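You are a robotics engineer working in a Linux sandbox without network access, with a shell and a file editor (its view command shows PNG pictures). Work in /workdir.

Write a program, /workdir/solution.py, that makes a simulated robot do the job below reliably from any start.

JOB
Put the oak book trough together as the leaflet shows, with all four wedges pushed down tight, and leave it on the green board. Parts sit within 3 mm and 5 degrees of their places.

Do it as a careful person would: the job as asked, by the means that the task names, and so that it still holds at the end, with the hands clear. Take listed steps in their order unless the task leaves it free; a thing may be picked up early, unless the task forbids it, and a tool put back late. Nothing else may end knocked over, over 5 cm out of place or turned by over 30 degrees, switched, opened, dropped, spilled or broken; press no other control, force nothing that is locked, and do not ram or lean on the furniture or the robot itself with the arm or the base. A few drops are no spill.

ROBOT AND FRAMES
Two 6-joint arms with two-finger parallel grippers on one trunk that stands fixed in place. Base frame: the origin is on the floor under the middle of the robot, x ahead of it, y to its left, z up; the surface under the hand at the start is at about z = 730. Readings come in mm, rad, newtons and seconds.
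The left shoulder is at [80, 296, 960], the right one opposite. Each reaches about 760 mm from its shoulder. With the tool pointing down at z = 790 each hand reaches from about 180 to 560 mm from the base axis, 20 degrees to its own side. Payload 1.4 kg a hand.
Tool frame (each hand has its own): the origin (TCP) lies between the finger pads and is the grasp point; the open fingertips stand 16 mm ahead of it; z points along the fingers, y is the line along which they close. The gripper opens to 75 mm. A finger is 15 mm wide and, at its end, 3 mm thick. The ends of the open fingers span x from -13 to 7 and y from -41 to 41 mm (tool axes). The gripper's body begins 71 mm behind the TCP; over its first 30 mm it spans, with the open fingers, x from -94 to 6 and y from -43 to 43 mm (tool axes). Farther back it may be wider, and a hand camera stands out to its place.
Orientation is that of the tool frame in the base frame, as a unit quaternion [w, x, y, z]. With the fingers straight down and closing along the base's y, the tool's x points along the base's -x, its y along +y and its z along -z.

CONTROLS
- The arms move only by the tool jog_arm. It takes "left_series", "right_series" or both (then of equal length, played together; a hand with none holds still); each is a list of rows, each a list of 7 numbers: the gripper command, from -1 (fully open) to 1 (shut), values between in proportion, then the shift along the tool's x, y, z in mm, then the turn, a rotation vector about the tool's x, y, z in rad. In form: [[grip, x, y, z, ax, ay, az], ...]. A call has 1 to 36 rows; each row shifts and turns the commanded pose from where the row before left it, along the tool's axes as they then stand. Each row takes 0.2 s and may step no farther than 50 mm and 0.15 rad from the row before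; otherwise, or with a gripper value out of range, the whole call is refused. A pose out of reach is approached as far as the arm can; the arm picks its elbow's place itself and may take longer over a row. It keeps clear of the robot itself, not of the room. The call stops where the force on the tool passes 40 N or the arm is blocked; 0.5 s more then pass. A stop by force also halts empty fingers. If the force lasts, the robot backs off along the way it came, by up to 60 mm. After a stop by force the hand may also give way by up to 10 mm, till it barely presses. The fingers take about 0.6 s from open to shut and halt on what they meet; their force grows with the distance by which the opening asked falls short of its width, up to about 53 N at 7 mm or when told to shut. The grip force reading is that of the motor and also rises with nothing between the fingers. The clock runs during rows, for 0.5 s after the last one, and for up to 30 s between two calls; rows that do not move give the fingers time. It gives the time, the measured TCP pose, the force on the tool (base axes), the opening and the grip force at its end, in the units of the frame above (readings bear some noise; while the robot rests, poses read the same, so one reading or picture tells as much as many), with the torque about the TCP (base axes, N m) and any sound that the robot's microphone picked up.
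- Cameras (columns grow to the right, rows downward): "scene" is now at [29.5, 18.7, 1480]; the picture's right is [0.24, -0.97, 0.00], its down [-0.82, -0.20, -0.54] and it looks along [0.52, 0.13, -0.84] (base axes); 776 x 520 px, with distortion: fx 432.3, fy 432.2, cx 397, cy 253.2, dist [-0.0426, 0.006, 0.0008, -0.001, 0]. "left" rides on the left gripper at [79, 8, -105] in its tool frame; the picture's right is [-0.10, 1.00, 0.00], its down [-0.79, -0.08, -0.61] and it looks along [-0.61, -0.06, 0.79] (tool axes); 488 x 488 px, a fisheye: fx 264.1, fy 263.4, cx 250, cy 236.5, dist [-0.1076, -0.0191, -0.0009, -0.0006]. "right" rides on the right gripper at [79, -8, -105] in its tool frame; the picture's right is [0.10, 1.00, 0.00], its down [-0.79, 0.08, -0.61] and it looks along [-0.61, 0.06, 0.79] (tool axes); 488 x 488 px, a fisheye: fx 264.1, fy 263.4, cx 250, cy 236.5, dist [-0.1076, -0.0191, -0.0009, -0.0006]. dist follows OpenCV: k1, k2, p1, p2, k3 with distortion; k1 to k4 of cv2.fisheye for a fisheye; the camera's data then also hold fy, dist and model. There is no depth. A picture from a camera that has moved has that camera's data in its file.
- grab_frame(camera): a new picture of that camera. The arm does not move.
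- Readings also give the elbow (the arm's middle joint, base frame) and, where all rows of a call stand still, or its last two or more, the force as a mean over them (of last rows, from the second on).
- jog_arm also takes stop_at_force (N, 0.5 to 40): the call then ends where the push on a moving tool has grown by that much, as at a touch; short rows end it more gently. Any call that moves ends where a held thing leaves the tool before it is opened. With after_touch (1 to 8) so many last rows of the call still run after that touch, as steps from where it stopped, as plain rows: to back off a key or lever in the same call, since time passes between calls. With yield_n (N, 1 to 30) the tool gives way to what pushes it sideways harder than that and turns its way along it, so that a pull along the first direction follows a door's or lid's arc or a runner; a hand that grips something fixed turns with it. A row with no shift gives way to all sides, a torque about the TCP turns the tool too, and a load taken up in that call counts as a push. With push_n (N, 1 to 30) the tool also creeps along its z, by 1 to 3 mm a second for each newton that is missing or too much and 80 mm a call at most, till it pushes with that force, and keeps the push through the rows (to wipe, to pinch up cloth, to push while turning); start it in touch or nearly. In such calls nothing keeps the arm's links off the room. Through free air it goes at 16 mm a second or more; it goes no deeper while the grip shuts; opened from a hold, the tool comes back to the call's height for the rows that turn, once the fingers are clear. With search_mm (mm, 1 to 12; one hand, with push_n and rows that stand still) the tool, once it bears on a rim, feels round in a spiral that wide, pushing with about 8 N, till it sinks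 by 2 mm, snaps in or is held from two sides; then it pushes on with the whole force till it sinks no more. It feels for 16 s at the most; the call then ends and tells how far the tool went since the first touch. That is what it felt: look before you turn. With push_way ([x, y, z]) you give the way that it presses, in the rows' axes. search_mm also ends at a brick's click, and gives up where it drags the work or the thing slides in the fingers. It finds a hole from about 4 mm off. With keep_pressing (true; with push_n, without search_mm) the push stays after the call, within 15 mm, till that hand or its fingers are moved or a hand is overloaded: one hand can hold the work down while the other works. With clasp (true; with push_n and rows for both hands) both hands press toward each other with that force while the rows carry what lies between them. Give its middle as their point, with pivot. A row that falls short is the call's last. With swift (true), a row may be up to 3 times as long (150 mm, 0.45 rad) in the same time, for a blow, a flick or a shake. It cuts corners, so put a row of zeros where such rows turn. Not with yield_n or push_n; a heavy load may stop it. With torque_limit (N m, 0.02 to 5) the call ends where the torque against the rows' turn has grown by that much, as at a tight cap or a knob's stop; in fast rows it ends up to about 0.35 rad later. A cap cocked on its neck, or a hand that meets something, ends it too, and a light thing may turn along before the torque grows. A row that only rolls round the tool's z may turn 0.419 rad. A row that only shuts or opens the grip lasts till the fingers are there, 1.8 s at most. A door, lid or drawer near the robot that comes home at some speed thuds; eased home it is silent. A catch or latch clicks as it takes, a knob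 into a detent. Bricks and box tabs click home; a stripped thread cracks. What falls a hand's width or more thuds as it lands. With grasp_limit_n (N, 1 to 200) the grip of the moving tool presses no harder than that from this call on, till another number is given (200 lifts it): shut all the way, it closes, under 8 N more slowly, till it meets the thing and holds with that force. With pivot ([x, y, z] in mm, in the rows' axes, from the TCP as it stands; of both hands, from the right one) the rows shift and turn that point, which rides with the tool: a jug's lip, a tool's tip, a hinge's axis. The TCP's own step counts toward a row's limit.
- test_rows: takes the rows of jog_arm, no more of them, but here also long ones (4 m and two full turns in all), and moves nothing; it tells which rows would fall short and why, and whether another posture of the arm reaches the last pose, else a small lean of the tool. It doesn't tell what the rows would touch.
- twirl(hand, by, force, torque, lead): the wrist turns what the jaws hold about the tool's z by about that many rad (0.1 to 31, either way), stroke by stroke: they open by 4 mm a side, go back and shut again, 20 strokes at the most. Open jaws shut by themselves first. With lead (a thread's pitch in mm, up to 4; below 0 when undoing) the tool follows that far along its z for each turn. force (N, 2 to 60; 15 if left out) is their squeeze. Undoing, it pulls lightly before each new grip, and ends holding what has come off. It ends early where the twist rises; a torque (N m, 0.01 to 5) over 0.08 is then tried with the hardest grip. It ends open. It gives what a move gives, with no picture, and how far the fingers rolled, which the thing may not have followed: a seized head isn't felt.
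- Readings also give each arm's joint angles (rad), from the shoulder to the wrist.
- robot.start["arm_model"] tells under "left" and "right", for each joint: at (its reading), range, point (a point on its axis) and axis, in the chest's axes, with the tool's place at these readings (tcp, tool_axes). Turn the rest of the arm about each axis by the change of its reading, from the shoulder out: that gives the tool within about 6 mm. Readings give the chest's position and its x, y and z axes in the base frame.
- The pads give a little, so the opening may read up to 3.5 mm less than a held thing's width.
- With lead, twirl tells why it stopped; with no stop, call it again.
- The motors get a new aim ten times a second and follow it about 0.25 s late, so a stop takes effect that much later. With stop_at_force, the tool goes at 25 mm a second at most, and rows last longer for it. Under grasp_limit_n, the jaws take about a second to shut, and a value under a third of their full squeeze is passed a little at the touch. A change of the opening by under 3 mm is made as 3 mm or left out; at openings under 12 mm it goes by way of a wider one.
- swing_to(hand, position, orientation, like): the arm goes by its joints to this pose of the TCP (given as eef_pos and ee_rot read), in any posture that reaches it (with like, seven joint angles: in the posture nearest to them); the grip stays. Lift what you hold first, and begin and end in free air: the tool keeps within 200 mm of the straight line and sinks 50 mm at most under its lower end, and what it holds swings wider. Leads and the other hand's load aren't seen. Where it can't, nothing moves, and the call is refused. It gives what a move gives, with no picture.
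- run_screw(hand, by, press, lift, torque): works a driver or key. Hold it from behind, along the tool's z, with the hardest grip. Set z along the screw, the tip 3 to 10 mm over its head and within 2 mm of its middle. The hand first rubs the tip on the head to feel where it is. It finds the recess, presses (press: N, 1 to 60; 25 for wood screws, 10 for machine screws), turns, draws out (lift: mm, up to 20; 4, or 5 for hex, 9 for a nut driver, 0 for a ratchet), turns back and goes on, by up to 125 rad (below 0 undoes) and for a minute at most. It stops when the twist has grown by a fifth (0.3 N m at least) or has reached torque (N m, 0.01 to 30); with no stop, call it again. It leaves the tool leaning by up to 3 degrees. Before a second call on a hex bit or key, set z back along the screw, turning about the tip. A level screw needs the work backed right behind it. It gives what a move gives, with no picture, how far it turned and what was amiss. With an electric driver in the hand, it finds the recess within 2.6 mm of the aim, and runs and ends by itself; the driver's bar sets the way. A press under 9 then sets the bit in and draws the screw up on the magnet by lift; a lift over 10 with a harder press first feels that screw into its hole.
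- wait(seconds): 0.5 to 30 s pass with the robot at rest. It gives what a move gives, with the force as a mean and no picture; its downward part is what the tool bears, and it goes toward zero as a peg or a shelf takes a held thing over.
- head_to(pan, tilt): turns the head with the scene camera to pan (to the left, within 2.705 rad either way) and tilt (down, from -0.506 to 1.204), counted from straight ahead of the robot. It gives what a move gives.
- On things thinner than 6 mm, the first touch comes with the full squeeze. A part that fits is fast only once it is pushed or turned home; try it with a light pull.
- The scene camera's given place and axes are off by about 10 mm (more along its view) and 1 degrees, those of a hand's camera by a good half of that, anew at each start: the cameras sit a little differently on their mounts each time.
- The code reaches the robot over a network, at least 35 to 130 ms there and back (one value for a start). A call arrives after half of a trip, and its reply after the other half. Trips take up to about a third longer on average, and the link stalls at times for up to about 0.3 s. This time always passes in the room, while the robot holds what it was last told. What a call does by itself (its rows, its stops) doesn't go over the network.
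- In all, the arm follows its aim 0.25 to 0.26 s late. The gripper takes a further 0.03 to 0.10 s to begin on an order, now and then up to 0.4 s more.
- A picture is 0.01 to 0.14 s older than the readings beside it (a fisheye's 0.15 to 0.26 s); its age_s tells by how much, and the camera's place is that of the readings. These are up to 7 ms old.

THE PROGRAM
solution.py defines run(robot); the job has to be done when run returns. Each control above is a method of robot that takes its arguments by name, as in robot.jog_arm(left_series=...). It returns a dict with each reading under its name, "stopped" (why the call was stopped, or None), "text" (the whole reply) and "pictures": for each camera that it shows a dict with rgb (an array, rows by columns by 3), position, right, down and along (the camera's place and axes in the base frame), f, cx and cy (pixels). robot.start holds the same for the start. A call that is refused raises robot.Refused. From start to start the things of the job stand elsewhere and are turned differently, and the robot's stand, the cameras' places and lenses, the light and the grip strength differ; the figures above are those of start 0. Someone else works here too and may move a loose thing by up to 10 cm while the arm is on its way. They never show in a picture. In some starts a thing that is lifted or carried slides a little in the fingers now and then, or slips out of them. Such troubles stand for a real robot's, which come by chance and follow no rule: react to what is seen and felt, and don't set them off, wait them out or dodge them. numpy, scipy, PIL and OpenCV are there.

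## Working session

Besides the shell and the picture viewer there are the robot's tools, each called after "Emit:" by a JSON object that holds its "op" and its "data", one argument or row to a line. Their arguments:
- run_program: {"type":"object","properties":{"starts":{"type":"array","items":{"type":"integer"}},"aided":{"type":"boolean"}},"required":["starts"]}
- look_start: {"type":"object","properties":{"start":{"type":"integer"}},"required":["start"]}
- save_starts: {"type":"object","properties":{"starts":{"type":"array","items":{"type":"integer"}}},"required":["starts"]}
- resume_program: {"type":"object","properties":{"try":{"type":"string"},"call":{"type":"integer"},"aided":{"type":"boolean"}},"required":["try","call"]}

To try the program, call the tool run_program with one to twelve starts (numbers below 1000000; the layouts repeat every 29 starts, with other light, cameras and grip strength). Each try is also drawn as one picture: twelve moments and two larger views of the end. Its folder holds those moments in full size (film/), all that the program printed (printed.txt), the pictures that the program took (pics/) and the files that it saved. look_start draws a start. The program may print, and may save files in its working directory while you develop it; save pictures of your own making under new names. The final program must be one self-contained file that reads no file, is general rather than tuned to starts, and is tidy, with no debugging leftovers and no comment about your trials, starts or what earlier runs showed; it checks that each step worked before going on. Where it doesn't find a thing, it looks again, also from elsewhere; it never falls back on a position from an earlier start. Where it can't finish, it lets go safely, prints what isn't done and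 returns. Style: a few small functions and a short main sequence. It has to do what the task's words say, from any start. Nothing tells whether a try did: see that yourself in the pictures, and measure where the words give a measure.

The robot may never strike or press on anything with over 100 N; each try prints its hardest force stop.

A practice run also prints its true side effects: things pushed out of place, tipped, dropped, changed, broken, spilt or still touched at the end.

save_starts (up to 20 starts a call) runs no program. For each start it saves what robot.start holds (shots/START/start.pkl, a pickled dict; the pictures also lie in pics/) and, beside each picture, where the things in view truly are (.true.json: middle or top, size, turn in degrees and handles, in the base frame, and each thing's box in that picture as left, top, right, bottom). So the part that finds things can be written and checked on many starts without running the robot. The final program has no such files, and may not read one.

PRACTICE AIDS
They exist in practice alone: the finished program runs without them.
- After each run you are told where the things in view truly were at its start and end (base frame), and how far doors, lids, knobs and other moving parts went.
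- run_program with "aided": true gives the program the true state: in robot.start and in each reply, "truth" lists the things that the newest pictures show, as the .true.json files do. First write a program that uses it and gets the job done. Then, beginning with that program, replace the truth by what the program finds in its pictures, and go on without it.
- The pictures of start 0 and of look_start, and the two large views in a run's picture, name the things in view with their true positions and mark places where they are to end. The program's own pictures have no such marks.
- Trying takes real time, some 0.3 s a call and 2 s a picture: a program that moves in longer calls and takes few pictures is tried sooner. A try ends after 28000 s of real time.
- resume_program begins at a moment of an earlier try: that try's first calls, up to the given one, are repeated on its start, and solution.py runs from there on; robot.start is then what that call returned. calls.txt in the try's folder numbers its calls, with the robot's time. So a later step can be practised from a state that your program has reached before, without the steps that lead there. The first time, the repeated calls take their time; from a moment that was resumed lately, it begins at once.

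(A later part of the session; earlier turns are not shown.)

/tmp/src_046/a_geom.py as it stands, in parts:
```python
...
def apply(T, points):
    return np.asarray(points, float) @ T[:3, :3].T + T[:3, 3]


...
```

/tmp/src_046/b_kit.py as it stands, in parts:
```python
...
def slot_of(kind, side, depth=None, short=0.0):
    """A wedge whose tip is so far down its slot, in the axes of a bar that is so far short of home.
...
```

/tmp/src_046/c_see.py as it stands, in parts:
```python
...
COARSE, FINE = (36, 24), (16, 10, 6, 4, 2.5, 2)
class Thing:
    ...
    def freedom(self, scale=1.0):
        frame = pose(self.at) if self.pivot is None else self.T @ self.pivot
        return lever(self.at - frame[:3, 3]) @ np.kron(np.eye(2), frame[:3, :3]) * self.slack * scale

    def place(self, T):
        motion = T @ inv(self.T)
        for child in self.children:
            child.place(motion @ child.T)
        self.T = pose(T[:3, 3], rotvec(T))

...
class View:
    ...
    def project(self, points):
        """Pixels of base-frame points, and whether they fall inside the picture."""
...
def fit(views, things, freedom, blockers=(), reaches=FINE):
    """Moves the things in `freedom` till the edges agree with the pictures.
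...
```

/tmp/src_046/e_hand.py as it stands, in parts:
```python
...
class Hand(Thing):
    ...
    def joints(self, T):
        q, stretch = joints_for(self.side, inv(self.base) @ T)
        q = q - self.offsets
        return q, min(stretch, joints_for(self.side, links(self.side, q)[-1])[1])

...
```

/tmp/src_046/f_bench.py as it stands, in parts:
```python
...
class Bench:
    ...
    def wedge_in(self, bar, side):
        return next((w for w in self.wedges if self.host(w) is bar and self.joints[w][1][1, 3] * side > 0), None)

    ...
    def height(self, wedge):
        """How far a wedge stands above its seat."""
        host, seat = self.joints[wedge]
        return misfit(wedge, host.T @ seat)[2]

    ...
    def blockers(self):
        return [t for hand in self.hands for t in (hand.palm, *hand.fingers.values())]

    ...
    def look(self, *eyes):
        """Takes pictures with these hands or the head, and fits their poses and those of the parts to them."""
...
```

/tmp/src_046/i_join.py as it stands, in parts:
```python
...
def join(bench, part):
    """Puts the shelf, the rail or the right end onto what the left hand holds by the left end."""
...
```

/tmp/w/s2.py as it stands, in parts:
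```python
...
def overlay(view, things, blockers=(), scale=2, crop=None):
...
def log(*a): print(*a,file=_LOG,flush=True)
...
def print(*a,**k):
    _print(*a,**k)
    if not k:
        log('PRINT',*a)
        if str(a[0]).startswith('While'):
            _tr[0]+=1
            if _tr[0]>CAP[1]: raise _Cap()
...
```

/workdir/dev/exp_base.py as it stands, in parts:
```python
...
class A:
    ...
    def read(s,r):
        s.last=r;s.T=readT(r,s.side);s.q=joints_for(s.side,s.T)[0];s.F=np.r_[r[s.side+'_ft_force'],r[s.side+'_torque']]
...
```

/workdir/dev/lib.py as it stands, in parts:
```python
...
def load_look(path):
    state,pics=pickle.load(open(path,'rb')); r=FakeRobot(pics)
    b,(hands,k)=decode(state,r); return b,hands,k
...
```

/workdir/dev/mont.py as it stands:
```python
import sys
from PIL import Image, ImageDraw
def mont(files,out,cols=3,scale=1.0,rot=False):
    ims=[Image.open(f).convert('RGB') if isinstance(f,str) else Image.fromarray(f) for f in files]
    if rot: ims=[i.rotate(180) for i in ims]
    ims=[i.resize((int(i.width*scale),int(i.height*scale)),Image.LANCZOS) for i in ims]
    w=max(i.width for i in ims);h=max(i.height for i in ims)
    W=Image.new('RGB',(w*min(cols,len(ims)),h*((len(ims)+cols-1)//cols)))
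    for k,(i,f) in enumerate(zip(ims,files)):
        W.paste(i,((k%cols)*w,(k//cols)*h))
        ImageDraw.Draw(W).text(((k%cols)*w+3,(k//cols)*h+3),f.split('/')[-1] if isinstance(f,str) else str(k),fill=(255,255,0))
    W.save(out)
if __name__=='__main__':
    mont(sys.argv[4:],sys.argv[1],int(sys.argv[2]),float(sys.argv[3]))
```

Emit:
{"op": "run_program", "data": {
  "starts": [212,213,214,215,216,217,218,219,220,221,222,223],
  "aided": true
}}

```text
start 212: the program ran to its end; ended at 992 s after 824 calls; force stops 0; side effects: none; picture: runs/047_start212/film.png
truly, at the start (base frame, mm): green board top [424.0, 135.0, 740.0], turned -89.0 degrees; trough shelf middle [459.0, 135.0, 749.0], turned -89.0 degrees; trough rail middle [319.0, 132.0, 762.0], turned -89.0 degrees; trough end middle [449.0, 380.0, 808.0], turned -89.0 degrees; dark wedge middle [372.0, -202.0, 777.0], turned -89.0 degrees; dark wedge middle [411.0, -201.0, 777.0], turned -89.0 degrees; trough end middle [459.0, -110.0, 808.0], turned -89.0 degrees; dark wedge middle [451.0, -200.0, 777.0], turned -89.0 degrees; dark wedge middle [491.0, -199.0, 777.0], turned -89.0 degrees; turned knob middle [575.0, -562.0, 923.0], turned -90.0 degrees; split spindle middle [564.0, -485.0, 812.0], turned -90.0 degrees; spindle middle [575.0, -609.0, 826.0], turned -90.0 degrees; book trough parts board middle [424.0, 135.0, 735.0], turned -89.0 degrees; split spindle middle [616.0, -485.0, 812.0], turned 10.0 degrees; top rail middle [575.0, -680.0, 896.0], turned -90.0 degrees; spindle middle [575.0, -656.0, 826.0], turned -90.0 degrees
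truly, at the end (base frame, mm): green board top [424.0, 135.0, 740.0], turned -89.0 degrees; trough shelf middle [340.0, 102.0, 779.0], turned -83.0 degrees; trough rail middle [406.0, 110.0, 845.0], turned -83.0 degrees; trough end middle [347.0, 223.0, 808.0], turned -83.0 degrees; dark wedge middle [325.0, 236.0, 776.0], turned -83.0 degrees; dark wedge middle [391.0, 243.0, 842.0], turned -83.0 degrees; trough end middle [375.0, -14.0, 808.0], turned -83.0 degrees; dark wedge middle [356.0, -31.0, 776.0], turned -83.0 degrees; dark wedge middle [421.0, -24.0, 841.0], turned -83.0 degrees; turned knob middle [575.0, -562.0, 923.0], turned -90.0 degrees; split spindle middle [564.0, -485.0, 812.0], turned -90.0 degrees; wedge block middle [430.0, -205.0, 755.0], turned -97.0 degrees; spindle middle [575.0, -609.0, 826.0], turned -90.0 degrees; split spindle middle [616.0, -485.0, 812.0], turned 10.0 degrees; top rail middle [575.0, -680.0, 896.0], turned -90.0 degrees; spindle middle [575.0, -656.0, 826.0], turned -90.0 degrees
The trough is together and wedged.

start 213: the program ran to its end; ended at 859 s after 705 calls; force stops 0; side effects: none; picture: runs/047_start213/film.png
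truly, at the start (base frame, mm): green board top [437.0, 39.0, 740.0], turned -89.0 degrees; trough shelf middle [472.0, 39.0, 749.0], turned -89.0 degrees; trough rail middle [332.0, 38.0, 762.0], turned -89.0 degrees; trough end middle [464.0, 284.0, 808.0], turned -89.0 degrees; dark wedge middle [381.0, -297.0, 777.0], turned -89.0 degrees; dark wedge middle [421.0, -296.0, 777.0], turned -89.0 degrees; trough end middle [470.0, -206.0, 808.0], turned -89.0 degrees; dark wedge middle [461.0, -296.0, 777.0], turned -89.0 degrees; dark wedge middle [501.0, -295.0, 777.0], turned -89.0 degrees; split spindle middle [564.0, -585.0, 812.0], turned -90.0 degrees; spindle middle [575.0, -710.0, 826.0], turned -90.0 degrees; split spindle middle [616.0, -585.0, 812.0], turned 10.0 degrees; wedge block middle [441.0, -296.0, 755.0], turned -89.0 degrees; spindle block middle [590.0, -585.0, 741.0], turned -90.0 degrees; top rail middle [575.0, -780.0, 896.0], turned -90.0 degrees; spindle middle [575.0, -757.0, 826.0], turned -90.0 degrees
truly, at the end (base frame, mm): green board top [437.0, 39.0, 740.0], turned -89.0 degrees; trough shelf middle [356.0, 89.0, 779.0], turned -81.0 degrees; trough rail middle [421.0, 99.0, 845.0], turned -81.0 degrees; trough end middle [357.0, 209.0, 808.0], turned -81.0 degrees; dark wedge middle [334.0, 221.0, 776.0], turned -81.0 degrees; dark wedge middle [399.0, 232.0, 842.0], turned -81.0 degrees; trough end middle [396.0, -25.0, 808.0], turned -81.0 degrees; dark wedge middle [378.0, -44.0, 776.0], turned -81.0 degrees; dark wedge middle [442.0, -33.0, 842.0], turned -81.0 degrees; wedge block middle [439.0, -296.0, 755.0], turned -90.0 degrees; split spindle middle [564.0, -585.0, 812.0], turned -90.0 degrees; turned knob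 middle [575.0, -662.0, 923.0], turned -90.0 degrees; split spindle middle [616.0, -585.0, 812.0], turned 10.0 degrees; spindle block middle [590.0, -585.0, 741.0], turned -90.0 degrees; spindle middle [575.0, -710.0, 826.0], turned -90.0 degrees; top rail middle [575.0, -780.0, 896.0], turned -90.0 degrees
The trough is together and wedged.

start 214: the program ran to its end; ended at 935 s after 743 calls; force stops 0; side effects: none; picture: runs/047_start214/film.png
truly, at the start (base frame, mm): green board top [530.0, 100.0, 740.0], turned -90.0 degrees; trough shelf middle [565.0, 100.0, 749.0], turned -90.0 degrees; trough rail middle [425.0, 100.0, 762.0], turned -90.0 degrees; trough end middle [560.0, 345.0, 808.0], turned -90.0 degrees; dark wedge middle [470.0, -235.0, 777.0], turned -90.0 degrees; dark wedge middle [510.0, -235.0, 777.0], turned -90.0 degrees; trough end middle [560.0, -145.0, 808.0], turned -90.0 degrees; dark wedge middle [550.0, -235.0, 777.0], turned -90.0 degrees; dark wedge middle [590.0, -235.0, 777.0], turned -90.0 degrees; book trough parts board middle [530.0, 100.0, 735.0], turned -90.0 degrees; wedge block middle [530.0, -235.0, 755.0], turned -90.0 degrees; turned knob middle [675.0, -562.0, 923.0], turned -90.0 degrees; split spindle middle [664.0, -485.0, 812.0], turned -90.0 degrees
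truly, at the end (base frame, mm): green board top [530.0, 100.0, 740.0], turned -90.0 degrees; trough shelf middle [409.0, 43.0, 779.0], turned -92.0 degrees; trough rail middle [475.0, 41.0, 845.0], turned -92.0 degrees; trough end middle [434.0, 161.0, 808.0], turned -92.0 degrees; dark wedge middle [414.0, 177.0, 776.0], turned -92.0 degrees; dark wedge middle [479.0, 175.0, 841.0], turned -92.0 degrees; trough end middle [427.0, -77.0, 808.0], turned -92.0 degrees; dark wedge middle [405.0, -92.0, 776.0], turned -92.0 degrees; dark wedge middle [472.0, -94.0, 841.0], turned -92.0 degrees; wedge block middle [524.0, -234.0, 755.0], turned -90.0 degrees; turned knob middle [675.0, -562.0, 923.0], turned -90.0 degrees; split spindle middle [664.0, -485.0, 812.0], turned -90.0 degrees
The trough is together and wedged.

start 215: the program ran to its end; ended at 860 s after 700 calls; force stops 0; side effects: none; picture: runs/047_start215/film.png
truly, at the start (base frame, mm): green board top [442.0, -38.0, 740.0], turned -91.0 degrees; trough shelf middle [477.0, -38.0, 749.0], turned -91.0 degrees; trough rail middle [337.0, -36.0, 762.0], turned -91.0 degrees; trough end middle [476.0, 207.0, 808.0], turned -91.0 degrees; dark wedge middle [377.0, -372.0, 777.0], turned -91.0 degrees; dark wedge middle [417.0, -373.0, 777.0], turned -91.0 degrees; trough end middle [468.0, -283.0, 808.0], turned -91.0 degrees; dark wedge middle [457.0, -373.0, 777.0], turned -91.0 degrees; dark wedge middle [497.0, -374.0, 777.0], turned -91.0 degrees; book trough parts board middle [442.0, -38.0, 735.0], turned -91.0 degrees; wedge block middle [437.0, -373.0, 755.0], turned -91.0 degrees
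truly, at the end (base frame, mm): green board top [442.0, -38.0, 740.0], turned -91.0 degrees; trough shelf middle [387.0, 44.0, 779.0], turned -92.0 degrees; trough rail middle [452.0, 41.0, 845.0], turned -92.0 degrees; trough end middle [412.0, 162.0, 808.0], turned -92.0 degrees; dark wedge middle [391.0, 178.0, 776.0], turned -92.0 degrees; dark wedge middle [457.0, 176.0, 842.0], turned -92.0 degrees; trough end middle [403.0, -76.0, 808.0], turned -92.0 degrees; dark wedge middle [381.0, -90.0, 776.0], turned -92.0 degrees; dark wedge middle [447.0, -93.0, 841.0], turned -92.0 degrees; wedge block middle [439.0, -372.0, 755.0], turned -91.0 degrees; split spindle middle [564.0, -585.0, 812.0], turned -90.0 degrees; turned knob middle [575.0, -662.0, 923.0], turned -90.0 degrees; split spindle middle [616.0, -585.0, 812.0], turned 10.0 degrees; spindle block middle [590.0, -585.0, 741.0], turned -90.0 degrees; spindle middle [575.0, -710.0, 826.0], turned -90.0 degrees
The trough is together and wedged.

start 216: the program ran to its end; ended at 845 s after 691 calls; force stops 0; side effects: none; picture: runs/047_start216/film.png
truly, at the start (base frame, mm): green board top [433.0, 46.0, 740.0], turned -90.0 degrees; trough shelf middle [468.0, 46.0, 749.0], turned -90.0 degrees; trough rail middle [328.0, 45.0, 762.0], turned -90.0 degrees; trough end middle [462.0, 291.0, 808.0], turned -90.0 degrees; dark wedge middle [376.0, -290.0, 777.0], turned -90.0 degrees; dark wedge middle [416.0, -290.0, 777.0], turned -90.0 degrees; trough end middle [465.0, -199.0, 808.0], turned -90.0 degrees; dark wedge middle [456.0, -289.0, 777.0], turned -90.0 degrees; dark wedge middle [496.0, -289.0, 777.0], turned -90.0 degrees; book trough parts board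 middle [433.0, 46.0, 735.0], turned -90.0 degrees; turned knob middle [575.0, -562.0, 923.0], turned -90.0 degrees; wedge block middle [436.0, -289.0, 755.0], turned -90.0 degrees; split spindle middle [564.0, -485.0, 812.0], turned -90.0 degrees; spindle middle [575.0, -610.0, 826.0], turned -90.0 degrees; top rail middle [575.0, -680.0, 896.0], turned -90.0 degrees; spindle middle [575.0, -657.0, 826.0], turned -90.0 degrees
truly, at the end (base frame, mm): green board top [433.0, 46.0, 740.0], turned -90.0 degrees; trough shelf middle [351.0, 8.0, 779.0], turned -90.0 degrees; trough rail middle [417.0, 8.0, 845.0], turned -90.0 degrees; trough end middle [371.0, 127.0, 808.0], turned -90.0 degrees; dark wedge middle [350.0, 142.0, 776.0], turned -90.0 degrees; dark wedge middle [416.0, 143.0, 842.0], turned -90.0 degrees; trough end middle [373.0, -111.0, 808.0], turned -90.0 degrees; dark wedge middle [352.0, -127.0, 776.0], turned -90.0 degrees; dark wedge middle [418.0, -126.0, 842.0], turned -90.0 degrees; turned knob middle [575.0, -562.0, 923.0], turned -90.0 degrees; wedge block middle [425.0, -275.0, 755.0], turned -97.0 degrees; split spindle middle [564.0, -485.0, 812.0], turned -90.0 degrees; spindle middle [575.0, -610.0, 826.0], turned -90.0 degrees; split spindle middle [616.0, -485.0, 812.0], turned 10.0 degrees; top rail middle [575.0, -680.0, 896.0], turned -90.0 degrees; spindle middle [575.0, -657.0, 826.0], turned -90.0 degrees
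The trough is together and wedged.

start 217: the program ran to its end; ended at 804 s after 645 calls; force stops 0; side effects: none; picture: runs/047_start217/film.png
truly, at the start (base frame, mm): green board top [436.0, 107.0, 740.0], turned -89.0 degrees; trough shelf middle [471.0, 107.0, 749.0], turned -89.0 degrees; trough rail middle [331.0, 104.0, 762.0], turned -89.0 degrees; trough end middle [460.0, 352.0, 808.0], turned -89.0 degrees; dark wedge middle [385.0, -230.0, 777.0], turned -89.0 degrees; dark wedge middle [424.0, -229.0, 777.0], turned -89.0 degrees; trough end middle [472.0, -138.0, 808.0], turned -89.0 degrees; dark wedge middle [464.0, -228.0, 777.0], turned -89.0 degrees; dark wedge middle [504.0, -227.0, 777.0], turned -89.0 degrees; book trough parts board middle [436.0, 107.0, 735.0], turned -89.0 degrees; wedge block middle [444.0, -228.0, 755.0], turned -89.0 degrees
truly, at the end (base frame, mm): green board top [436.0, 107.0, 740.0], turned -89.0 degrees; trough shelf middle [352.0, 47.0, 779.0], turned -89.0 degrees; trough rail middle [418.0, 47.0, 845.0], turned -89.0 degrees; trough end middle [372.0, 166.0, 808.0], turned -89.0 degrees; dark wedge middle [350.0, 181.0, 776.0], turned -89.0 degrees; dark wedge middle [416.0, 182.0, 842.0], turned -89.0 degrees; trough end middle [375.0, -72.0, 808.0], turned -89.0 degrees; dark wedge middle [354.0, -88.0, 776.0], turned -89.0 degrees; dark wedge middle [419.0, -87.0, 842.0], turned -89.0 degrees; turned knob middle [575.0, -612.0, 923.0], turned -90.0 degrees; split spindle middle [564.0, -535.0, 812.0], turned -90.0 degrees; wedge block middle [443.0, -233.0, 755.0], turned -96.0 degrees; split spindle middle [616.0, -535.0, 812.0], turned 10.0 degrees; spindle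 middle [575.0, -659.0, 826.0], turned -90.0 degrees; spindle block middle [590.0, -535.0, 741.0], turned -90.0 degrees; top rail middle [575.0, -730.0, 896.0], turned -90.0 degrees
The trough is together and wedged.

start 218: the program ran to its end; ended at 892 s after 693 calls; force stops 0; side effects: none; picture: runs/047_start218/film.png
truly, at the start (base frame, mm): green board top [382.0, 92.0, 740.0], turned -89.0 degrees; trough shelf middle [417.0, 93.0, 749.0], turned -89.0 degrees; trough rail middle [277.0, 90.0, 762.0], turned -89.0 degrees; trough end middle [406.0, 338.0, 808.0], turned -89.0 degrees; dark wedge middle [330.0, -244.0, 777.0], turned -89.0 degrees; dark wedge middle [370.0, -243.0, 777.0], turned -89.0 degrees; trough end middle [417.0, -152.0, 808.0], turned -89.0 degrees; dark wedge middle [410.0, -242.0, 777.0], turned -89.0 degrees; dark wedge middle [450.0, -241.0, 777.0], turned -89.0 degrees; wedge block middle [390.0, -243.0, 755.0], turned -89.0 degrees; book trough parts board middle [382.0, 92.0, 735.0], turned -89.0 degrees; book trough leaflet middle [696.0, 169.0, 863.0], turned -95.0 degrees
truly, at the end (base frame, mm): trough shelf middle [345.0, 89.0, 779.0], turned -80.0 degrees; trough rail middle [410.0, 100.0, 845.0], turned -80.0 degrees; trough end middle [346.0, 210.0, 808.0], turned -80.0 degrees; dark wedge middle [322.0, 221.0, 774.0], turned -80.0 degrees; dark wedge middle [387.0, 232.0, 841.0], turned -81.0 degrees; trough end middle [386.0, -25.0, 808.0], turned -80.0 degrees; dark wedge middle [367.0, -44.0, 776.0], turned -80.0 degrees; dark wedge middle [432.0, -33.0, 842.0], turned -80.0 degrees; turned knob middle [525.0, -562.0, 923.0], turned -90.0 degrees; split spindle middle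 [514.0, -485.0, 812.0], turned -90.0 degrees; wedge block middle [391.0, -249.0, 755.0], turned -97.0 degrees; spindle middle [525.0, -609.0, 826.0], turned -90.0 degrees; split spindle middle [566.0, -485.0, 812.0], turned 10.0 degrees; top rail middle [525.0, -680.0, 896.0], turned -90.0 degrees; spindle middle [525.0, -656.0, 826.0], turned -90.0 degrees; spindle block middle [540.0, -485.0, 741.0], turned -90.0 degrees
The trough is together and wedged.

start 219: the program ran to its end; ended at 858 s after 687 calls; force stops 0; side effects: none; picture: runs/047_start219/film.png
truly, at the start (base frame, mm): green board top [483.0, 5.0, 740.0], turned -89.0 degrees; trough shelf middle [518.0, 6.0, 749.0], turned -89.0 degrees; trough rail middle [378.0, 2.0, 762.0], turned -89.0 degrees; trough end middle [508.0, 250.0, 808.0], turned -89.0 degrees; dark wedge middle [431.0, -331.0, 777.0], turned -89.0 degrees; dark wedge middle [471.0, -331.0, 777.0], turned -89.0 degrees; trough end middle [519.0, -240.0, 808.0], turned -89.0 degrees; dark wedge middle [511.0, -330.0, 777.0], turned -89.0 degrees; dark wedge middle [551.0, -329.0, 777.0], turned -89.0 degrees; book trough parts board middle [483.0, 5.0, 735.0], turned -89.0 degrees; turned knob middle [625.0, -662.0, 923.0], turned -90.0 degrees; split spindle middle [614.0, -585.0, 812.0], turned -90.0 degrees; wedge block middle [491.0, -330.0, 755.0], turned -89.0 degrees; spindle middle [625.0, -710.0, 826.0], turned -90.0 degrees; top rail middle [625.0, -780.0, 896.0], turned -90.0 degrees; split spindle middle [666.0, -585.0, 812.0], turned 10.0 degrees
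truly, at the end (base frame, mm): green board top [483.0, 5.0, 740.0], turned -89.0 degrees; trough shelf middle [378.0, 64.0, 779.0], turned -90.0 degrees; trough rail middle [444.0, 65.0, 845.0], turned -90.0 degrees; trough end middle [399.0, 184.0, 808.0], turned -90.0 degrees; dark wedge middle [377.0, 199.0, 776.0], turned 90.0 degrees; dark wedge middle [443.0, 199.0, 842.0], turned -90.0 degrees; trough end middle [400.0, -54.0, 808.0], turned -90.0 degrees; dark wedge middle [379.0, -70.0, 776.0], turned -90.0 degrees; dark wedge middle [444.0, -70.0, 841.0], turned -90.0 degrees; wedge block middle [488.0, -330.0, 755.0], turned -89.0 degrees; split spindle middle [614.0, -585.0, 812.0], turned -90.0 degrees; turned knob middle [625.0, -662.0, 923.0], turned -90.0 degrees; split spindle middle [666.0, -585.0, 812.0], turned 10.0 degrees
While wedging the shelf on the left: the wedge has slid in the right hand
The trough is together and wedged.

start 220: the program ran to its end; ended at 1026 s after 831 calls; force stops 0; side effects: none; picture: runs/047_start220/film.png
truly, at the start (base frame, mm): green board top [527.0, 102.0, 740.0], turned -89.0 degrees; trough shelf middle [562.0, 102.0, 749.0], turned -89.0 degrees; trough rail middle [422.0, 100.0, 762.0], turned -89.0 degrees; trough end middle [554.0, 347.0, 808.0], turned -89.0 degrees; dark wedge middle [472.0, -234.0, 777.0], turned -89.0 degrees; dark wedge middle [512.0, -234.0, 777.0], turned -89.0 degrees; trough end middle [560.0, -143.0, 808.0], turned -89.0 degrees; dark wedge middle [552.0, -233.0, 777.0], turned -89.0 degrees; dark wedge middle [592.0, -233.0, 777.0], turned -89.0 degrees; book trough parts board middle [527.0, 102.0, 735.0], turned -89.0 degrees;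 wedge block middle [532.0, -233.0, 755.0], turned -89.0 degrees; turned knob middle [675.0, -612.0, 923.0], turned -90.0 degrees; split spindle middle [664.0, -535.0, 812.0], turned -90.0 degrees
truly, at the end (base frame, mm): green board top [527.0, 101.0, 740.0], turned -89.0 degrees; trough shelf middle [402.0, 66.0, 779.0], turned -92.0 degrees; trough rail middle [467.0, 64.0, 845.0], turned -92.0 degrees; trough end middle [426.0, 184.0, 808.0], turned -92.0 degrees; dark wedge middle [405.0, 200.0, 776.0], turned -92.0 degrees; dark wedge middle [471.0, 198.0, 841.0], turned -92.0 degrees; trough end middle [419.0, -54.0, 808.0], turned -92.0 degrees; dark wedge middle [397.0, -69.0, 776.0], turned -92.0 degrees; dark wedge middle [463.0, -71.0, 842.0], turned -92.0 degrees; wedge block middle [525.0, -235.0, 755.0], turned -89.0 degrees; split spindle middle [664.0, -535.0, 812.0], turned -90.0 degrees; turned knob middle [675.0, -612.0, 923.0], turned -90.0 degrees
The trough is together and wedged.

start 221: the program ran to its end; ended at 862 s after 695 calls; force stops 0; side effects: none; picture: runs/047_start221/film.png
truly, at the start (base frame, mm): green board top [475.0, 85.0, 740.0], turned -89.0 degrees; trough shelf middle [510.0, 85.0, 749.0], turned -89.0 degrees; trough rail middle [370.0, 83.0, 762.0], turned -89.0 degrees; trough end middle [500.0, 330.0, 808.0], turned -89.0 degrees; dark wedge middle [421.0, -252.0, 777.0], turned -89.0 degrees; dark wedge middle [461.0, -251.0, 777.0], turned -89.0 degrees; trough end middle [509.0, -160.0, 808.0], turned -89.0 degrees; dark wedge middle [501.0, -250.0, 777.0], turned -89.0 degrees; dark wedge middle [541.0, -249.0, 777.0], turned -89.0 degrees; book trough parts board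 middle [475.0, 85.0, 735.0], turned -89.0 degrees; wedge block middle [481.0, -250.0, 755.0], turned -89.0 degrees; turned knob middle [625.0, -612.0, 923.0], turned -90.0 degrees; split spindle middle [614.0, -535.0, 812.0], turned -90.0 degrees; spindle middle [625.0, -659.0, 826.0], turned -90.0 degrees
truly, at the end (base frame, mm): green board top [475.0, 85.0, 740.0], turned -89.0 degrees; trough shelf middle [401.0, 46.0, 779.0], turned -91.0 degrees; trough rail middle [467.0, 44.0, 845.0], turned -91.0 degrees; trough end middle [424.0, 164.0, 808.0], turned -91.0 degrees; dark wedge middle [403.0, 180.0, 775.0], turned -91.0 degrees; dark wedge middle [469.0, 179.0, 841.0], turned -91.0 degrees; trough end middle [419.0, -74.0, 808.0], turned -91.0 degrees; dark wedge middle [398.0, -89.0, 776.0], turned -91.0 degrees; dark wedge middle [464.0, -90.0, 841.0], turned -91.0 degrees; wedge block middle [459.0, -254.0, 755.0], turned -97.0 degrees; turned knob middle [625.0, -612.0, 923.0], turned -90.0 degrees; split spindle middle [614.0, -535.0, 812.0], turned -90.0 degrees; split spindle middle [666.0, -535.0, 812.0], turned 10.0 degrees; spindle middle [625.0, -659.0, 826.0], turned -90.0 degrees
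The trough is together and wedged.

start 222: the program ran to its end; ended at 894 s after 710 calls; force stops 0; side effects: none; picture: runs/047_start222/film.png
truly, at the start (base frame, mm): green board top [440.0, 127.0, 740.0], turned -89.0 degrees; trough shelf middle [475.0, 127.0, 749.0], turned -89.0 degrees; trough rail middle [335.0, 125.0, 762.0], turned -89.0 degrees; trough end middle [467.0, 372.0, 808.0], turned -89.0 degrees; dark wedge middle [383.0, -209.0, 777.0], turned -89.0 degrees; dark wedge middle [423.0, -209.0, 777.0], turned -89.0 degrees; trough end middle [472.0, -118.0, 808.0], turned -89.0 degrees; dark wedge middle [463.0, -208.0, 777.0], turned -89.0 degrees; dark wedge middle [503.0, -208.0, 777.0], turned -89.0 degrees; turned knob middle [575.0, -562.0, 923.0], turned -90.0 degrees; split spindle middle [564.0, -485.0, 812.0], turned -90.0 degrees; spindle middle [575.0, -610.0, 826.0], turned -90.0 degrees; top rail middle [575.0, -680.0, 896.0], turned -90.0 degrees; split spindle middle [616.0, -485.0, 812.0], turned 10.0 degrees; spindle middle [575.0, -657.0, 826.0], turned -90.0 degrees; book trough parts board middle [440.0, 127.0, 735.0], turned -89.0 degrees
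truly, at the end (base frame, mm): green board top [440.0, 127.0, 740.0], turned -89.0 degrees; trough shelf middle [377.0, 72.0, 779.0], turned -93.0 degrees; trough rail middle [443.0, 68.0, 845.0], turned -93.0 degrees; trough end middle [404.0, 189.0, 808.0], turned -93.0 degrees; dark wedge middle [384.0, 206.0, 776.0], turned -93.0 degrees; dark wedge middle [450.0, 202.0, 842.0], turned -93.0 degrees; trough end middle [391.0, -48.0, 808.0], turned -93.0 degrees; dark wedge middle [369.0, -62.0, 776.0], turned -93.0 degrees; dark wedge middle [435.0, -66.0, 842.0], turned -93.0 degrees; turned knob middle [575.0, -562.0, 923.0], turned -90.0 degrees; split spindle middle [564.0, -485.0, 812.0], turned -90.0 degrees; wedge block middle [445.0, -211.0, 755.0], turned -90.0 degrees; spindle middle [575.0, -610.0, 826.0], turned -90.0 degrees; split spindle middle [616.0, -485.0, 812.0], turned 10.0 degrees; top rail middle [575.0, -680.0, 896.0], turned -90.0 degrees; spindle middle [575.0, -657.0, 826.0], turned -90.0 degrees
The trough is together and wedged.

start 223: the program ran to its end; ended at 904 s after 704 calls; force stops 0; side effects: none; picture: runs/047_start223/film.png
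truly, at the start (base frame, mm): green board top [393.0, 1.0, 740.0], turned -90.0 degrees; trough shelf middle [428.0, 1.0, 749.0], turned -90.0 degrees; trough rail middle [288.0, 0.0, 762.0], turned -90.0 degrees; trough end middle [421.0, 246.0, 808.0], turned -90.0 degrees; dark wedge middle [336.0, -335.0, 777.0], turned -90.0 degrees; dark wedge middle [376.0, -334.0, 777.0], turned -90.0 degrees; trough end middle [425.0, -244.0, 808.0], turned -90.0 degrees; dark wedge middle [416.0, -334.0, 777.0], turned -90.0 degrees; dark wedge middle [456.0, -334.0, 777.0], turned -90.0 degrees; book trough parts board middle [393.0, 1.0, 735.0], turned -90.0 degrees; turned knob middle [525.0, -612.0, 923.0], turned -90.0 degrees; wedge block middle [396.0, -334.0, 755.0], turned -90.0 degrees; split spindle middle [514.0, -535.0, 812.0], turned -90.0 degrees; spindle middle [525.0, -660.0, 826.0], turned -90.0 degrees; top rail middle [525.0, -730.0, 896.0], turned -90.0 degrees; split spindle middle [566.0, -535.0, 812.0], turned 10.0 degrees
truly, at the end (base frame, mm): trough shelf middle [372.0, 63.0, 779.0], turned -82.0 degrees; trough rail middle [437.0, 72.0, 845.0], turned -82.0 degrees; trough end middle [376.0, 184.0, 808.0], turned -82.0 degrees; dark wedge middle [353.0, 196.0, 775.0], turned -82.0 degrees; dark wedge middle [418.0, 206.0, 841.0], turned -82.0 degrees; trough end middle [409.0, -52.0, 808.0], turned -82.0 degrees; dark wedge middle [390.0, -70.0, 776.0], turned -82.0 degrees; dark wedge middle [456.0, -61.0, 841.0], turned -82.0 degrees; wedge block middle [396.0, -333.0, 755.0], turned -90.0 degrees; turned knob middle [525.0, -612.0, 923.0], turned -90.0 degrees; split spindle middle [514.0, -535.0, 812.0], turned -90.0 degrees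; split spindle middle [566.0, -535.0, 812.0], turned 10.0 degrees; spindle middle [525.0, -660.0, 826.0], turned -90.0 degrees; spindle block middle [540.0, -535.0, 741.0], turned -90.0 degrees; top rail middle [525.0, -730.0, 896.0], turned -90.0 degrees; spindle middle [525.0, -707.0, 826.0], turned -90.0 degrees
The trough is together and wedged.
```

```bash
cd /workdir/runs; grep -A9 "^drive left hand shelf" 047_start218/log.txt | grep -v "^  look" | cut -c1-150; grep "dark wedge" 047_start218/truth.txt | awk -F'[][]' '{split($2,a," "); if (a[3]<790 && a[2]>100) print $1,$2}' | tail -30 | tr '\n' ';'
```

```text
drive left hand shelf
    brace [-0.16  0.78 -1.5 ]
    push 4.0 moved [-0.09 -0.26 -0.21] 
       tilt 5.6 s L0.1 [-0.9 -2.7] ws+1 -0.2
    push 8.1 moved [-0.04 -1.04 -1.25] 
       tilt 6.0 s L-0.2 [-1.1 -0.8] ws+1 -1.6
    push 13.1 moved [-0.32 -0.26 -1.16] 
--
drive left hand shelf
    brace [-0.14  0.79 -1.5 ]
    push 4.0 moved [-0.04  0.35 -0.13] 
       tilt -0.3 s L0.1 [-1.1 -3.1] R0.0 r L0.3 [-0.8 -3.4] R0.4 ws+1 6.9 ws-1 0.5 wr+1 0.9 wr-1 -1.0
    push 8.1 moved [-0.39 -0.51 -0.54] 
       tilt -0.4 s L0.1 [-0.8 -3.4] R0.0 r L0.4 [-0.4 -3.6] R0.3 ws+1 6.6 ws-1 0.5 wr+1 0.9 wr-1 -1.0
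    push 13.1 moved [-0.17 -0.84 -0.28] 
--
drive left hand shelf
    push 4.0 moved [0.2  0.28 0.02] 
       tilt -0.2 s L0.0 [-1.  -2.6] R0.0 r L0.4 [-0.6 -2.8] R0.0 ws+1 1.4 ws-1 0.5 wr+1 0.6 wr-1 -1.0
    push 8.1 moved [-0.52 -0.18 -0.26] 
       tilt -0.3 s L0.0 [-1.1 -2.7] R0.0 r L0.4 [-0.7 -2.9] R0.0 ws+1 1.2 ws-1 0.5 wr+1 0.6 wr-1 -1.0
    push 13.1 moved [ 0.46  0.15 -0.51] 
       tilt -0.3 s L0.1 [-1.  -2.6] R0.0 r L0.5 [-0.6 -2.8] R0.0 ws+1 0.9 ws-1 0.5 wr+1 0.6 wr-1 -1.0
54 303.0 dark wedge  339. 300. 784.;55 306.0 dark wedge  338. 301. 778.;56 311.6 dark wedge  339. 301. 778.;57 318.1 dark wedge  339. 300. 778.;60 343.6 dark wedge  339. 299. 778.;61 346.8 dark wedge  339. 298. 778.;63 351.9 dark wedge  338. 297. 778.;66 361.5 dark wedge  338. 297. 779.;71 389.6 dark wedge  338. 297. 787.;72 391.4 dark wedge  337. 304. 784.;73 394.7 dark wedge  336. 303. 778.;74 398.1 dark wedge  337. 300. 780.;75 403.0 dark wedge  337. 299. 779.;86 468.2 dark wedge  337. 299. 781.;87 476.1 dark wedge  337. 299. 782.;89 484.6 dark wedge  337. 298. 782.;99 529.3 dark wedge  324. 225. 788.;100 532.8 dark wedge  321. 225. 781.;103 547.1 dark wedge  321. 225. 780.;106 568.4 dark wedge  321. 226. 780.;108 576.9 dark wedge  322. 226. 780.;108 576.9 dark wedge  322. 225. 780.;116 638.0 dark wedge  322. 224. 780.;118 642.8 dark wedge  322. 222. 780.;122 657.1 dark wedge  322. 222. 778.;140 749.9 dark wedge  322. 222. 778.;143 771.5 dark wedge  322. 222. 777.;150 808.3 dark wedge  322. 222. 775.;151 811.9 dark wedge  322. 221. 774.;153 819.2 dark wedge  322. 221. 773.;
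```

```bash
cd /workdir/runs; python3 - <<'EOF'
import glob,re
for d in sorted(glob.glob('047_*')):
    L=open(d+'/log.txt').read().split('\n'); out=[];cur=None
    for i,l in enumerate(L):
        m=re.match(r'drive (\w)\w+ hand (\w)',l)
        if m: cur=m.group(2)+('+1' if m.group(1)=='l' else '-1'); out.append('| '+m.group(2)+m.group(1).upper()); continue
        if l.startswith('release'): cur=None
        if cur and l.startswith('    push'): f=float(l.split()[1])
        if cur and 'tilt' in l and 'w'+cur in l: out.append('%d:%s'%(f,l.split('w'+cur)[1].split()[0]))
    print(d[-3:],' '.join(out))
EOF
```

```text
212 | sL 4:5.0 8:3.5 13:2.1 | sL 4:0.5 8:-0.9 13:-1.4 | rL 4:5.2 8:1.9 13:-2.2 | sR 4:4.9 8:2.3 13:-1.3 | rR 4:3.6 8:1.2 13:-1.4 | sL 4:-0.2 | rL 4:0.3
213 | sL 4:1.1 8:-0.3 13:-1.4 | rL 4:6.7 8:3.1 13:-1.8 | sR 4:4.3 8:0.7 13:-1.5 | rR 4:4.6 8:-0.8 | sL 4:-0.5 | rL 4:-0.3
214 | sL 4:-1.2 8:-1.8 13:-2.7 | rL 4:3.6 8:-0.1 13:-2.6 | sR 4:3.2 8:0.0 | rR 4:6.9 8:3.6 13:-1.3 | sL 4:-0.5 | rL 4:0.7 8:-0.1
215 | sL 4:6.9 8:5.3 13:4.1 | sL 4:0.5 8:-0.5 13:-1.6 | rL 4:8.0 8:6.1 13:5.9 | rL 4:5.9 8:4.1 13:4.0 18:-2.7 | sR 4:2.4 8:0.5 | rR 4:6.1 8:1.6 13:-1.0 | sL 4:-0.1 | rL 4:0.0
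216 | sL 4:1.7 8:-1.0 13:-2.1 | rL 4:8.9 8:4.4 13:4.1 | rL 4:4.3 8:-1.4 13:-2.5 | sR 4:3.2 8:-0.2 | rR 4:3.9 8:-0.3 | sL 4:-0.9 | rL 4:-0.4
217 | sL 4:-0.2 8:-1.2 13:-2.3 | rL 4:5.8 8:4.0 13:3.8 | rL 4:1.5 8:-1.7 13:-2.6 | sR 4:2.8 8:-0.2 | rR 4:2.7 8:-1.2 | sL 4:-0.5 | rL 4:-0.1
218 | sL 4:-0.2 8:-1.6 13:-2.9 | rL 4:8.0 8:6.0 13:0.9 | sR 4:3.5 8:0.5 | rR 4:3.9 8:1.0 13:-1.2 | sL 4:6.9 8:6.6 13:6.0 18:5.2 | sL 4:1.4 8:1.2 13:0.9 18:0.8 | rL 4:0.9 8:-0.1
219 | sL 4:7.2 8:3.4 13:0.3 | rL 4:9.0 8:5.5 13:-2.1 | sR 4:2.2 8:-0.1 | rR 4:3.9 8:0.8 13:-1.8 | sL 4:0.0 | rL 4:-0.3
220 | sL 4:7.7 8:5.7 13:2.6 | sL 4:-0.0 8:-1.2 13:-2.2 | rL 4:6.9 8:6.8 13:6.5 | rL 4:4.4 8:4.3 13:-1.4 | sR 4:2.5 8:-0.4 | rR 4:2.3 8:-1.6 | sL 4:-0.8 | rL 4:-0.7
221 | sL 4:3.5 8:1.2 13:-0.2 | rL 4:10.1 8:6.8 13:3.1 | rL 4:1.7 8:-1.1 13:-2.5 | sR 4:1.9 8:-0.6 | rR 4:6.7 8:1.9 13:-2.0 | sL 4:-0.8 | rL 4:-0.7
222 | sL 4:-0.8 8:-1.6 13:-2.4 | rL 4:5.0 8:4.9 13:4.7 | rL 4:3.1 8:-0.9 13:-2.0 | sR 4:3.5 8:1.7 13:-1.3 | rR 4:-0.1 | sL 4:-0.5 | rL 4:-0.3
223 | sL 4:3.3 8:1.8 13:0.9 | rL 4:5.3 8:4.8 13:4.5 | rL 4:4.3 8:-1.1 13:-2.9 | sR 4:5.6 8:1.8 13:-1.7 | rR 4:4.7 8:0.7 13:-1.2 | sL 4:-0.8 | rL 4:-0.8
```

```bash
cd /workdir/runs; grep -n "gauge" 047_*/log.txt | awk '{printf "%s %s %s; ", substr($1,10,3),$3,$4}'; echo; awk '/fasten left hand shelf/{n++} n==2' 047_start218/log.txt | cut -c1-170 | head -14
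```

```text
212 1.5 1.00/32; 212 -0.0 0.90/31; 212 0.1 1.00/27; 213 -0.0 0.88/34; 213 0.1 0.90/29; 214 0.0 0.88/33; 214 1.5 0.85/20; 215 3.0 0.72/32; 215 6.1 0.87/23; 215 0.0 0.77/30; 215 0.1 0.93/28; 216 4.5 0.83/18; 216 -0.1 0.80/35; 216 -0.1 0.85/27; 217 4.5 0.88/16; 217 -0.0 0.79/33; 217 0.1 0.97/30; 218 9.0 0.60/35; 218 1.5 0.75/20; 218 1.4 0.94/18; 219 -0.0 0.81/32; 219 0.0 0.86/28; 220 1.5 0.62/34; 220 6.0 0.80/25; 220 -0.0 0.88/32; 220 0.0 0.89/27; 221 4.5 0.75/24; 221 -0.0 0.78/32; 221 0.0 0.91/22; 222 6.0 0.87/23; 222 -0.0 0.91/32; 222 0.0 0.89/28; 223 4.5 0.91/22; 223 0.0 0.81/32; 223 0.0 1.00/19; 
fasten left hand shelf
take left hand wedge
  choose come_near [306.83 288.32 848.8   88.1  104.77 -41.33] 1.00 (0.0s)
  look 147 t=792 (0.2s) 0.92 l[ 2.3  4.9 -1.8 -0.2 -0.4  0.2] s0.98/48 r0.80/25 e0.96/178 w0.55/31 w0.90/31
       tilt -0.2 s L-0.1 [-0.9 -2.4] R0.0 r L-0.3 [-0.6 -2.6] R0.6 ws+1 -2.5 ws-1 0.5 wr+1 1.0 wr-1 -1.0
    gauge 9.0 0.60/35
  look 148 t=796 (0.2s) 0.94 l[-0.6  0.2  0.7 -0.2  0.1  0.3] s0.96/57 r0.97/33 e0.97/186 w0.45/22 w0.91/32
  look 149 t=800 (0.2s) 0.92 l[-0.4 -0.3  0.1 -0.1 -0.  -0.1] s1.00/65 r0.92/53 e0.97/199 w0.26/23 w0.88/26
drive left hand shelf
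    brace [-0.14  0.79 -1.5 ]
    push 4.0 moved [-0.04  0.35 -0.13] 
  look 150 t=808 (0.2s) 0.93 l[-0.  -0.7  0.3 -0.  -0.  -0.1] s1.00/66 r0.97/37 e0.95/196 w0.65/26 w0.96/24
       tilt -0.3 s L0.1 [-1.1 -3.1] R0.0 r L0.3 [-0.8 -3.4] R0.4 ws+1 6.9 ws-1 0.5 wr+1 0.9 wr-1 -1.0
    push 8.1 moved [-0.39 -0.51 -0.54] 
```

```bash
cd /workdir; cat > /tmp/g1.py <<'EOF'
exec(open('/workdir/dev/lib.py').read())
ims=[]
for d,k in (('047_start218',147),('047_start218',149),('047_start220',None)):
    if k is None: continue
    b,hands,_=load_look('runs/%s/k%03d.pkl'%(d,k)); b.look(*hands)
    w=b.wedge_in(b.shelf,1); v=b.views[0]
    c=v.project(apply(w.T,[[0,0,45]]))[0][0].astype(int)
    raw=np.clip(v.rgb*1.8,0,255).astype(np.uint8)[c[1]-35:c[1]+35,c[0]-35:c[0]+35]
    ims.append(np.ascontiguousarray(cv2.resize(raw,None,fx=6,fy=6,interpolation=cv2.INTER_CUBIC)[::-1,::-1]))
    bar,seat=b.joints[w]; others=[p for p in b.parts if p is not w]+b.blockers(); o=[]
    for depth in np.arange(45.5,30,-1.5):
        w.place(bar.T@slot_of('shelf',1,depth)); fit(b.views,[w],{w:w.freedom()},others,FINE[-2:]); o.append('%.1f:%.2f/%d'%(b.height(w),w.found,w.in_view))
        if depth in(44,35):
            im=overlay(v,[w],[p for p in others],6)[(c[1]-35)*6:(c[1]+35)*6,(c[0]-35)*6:(c[0]+35)*6]; ims.append(np.ascontiguousarray(im[::-1,::-1]))
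    print(k,*o)
mont(ims,'/tmp/a.png',3)
EOF
OMP_NUM_THREADS=1 python3 /tmp/g1.py
```

```text
147 -1.5:0.59/34 0.0:0.56/34 1.5:0.48/33 3.0:0.59/34 4.5:0.56/36 6.0:0.51/35 7.5:0.51/35 9.0:0.60/35 10.5:0.46/35 12.0:0.46/37 13.5:0.44/34
149 -1.5:0.15/26 0.0:0.31/26 1.5:0.48/27 3.0:0.29/28 4.5:0.31/29 6.0:0.25/28 7.5:0.33/27 9.0:0.29/24 10.5:0.48/25 12.0:0.24/21 13.5:0.27/22
```

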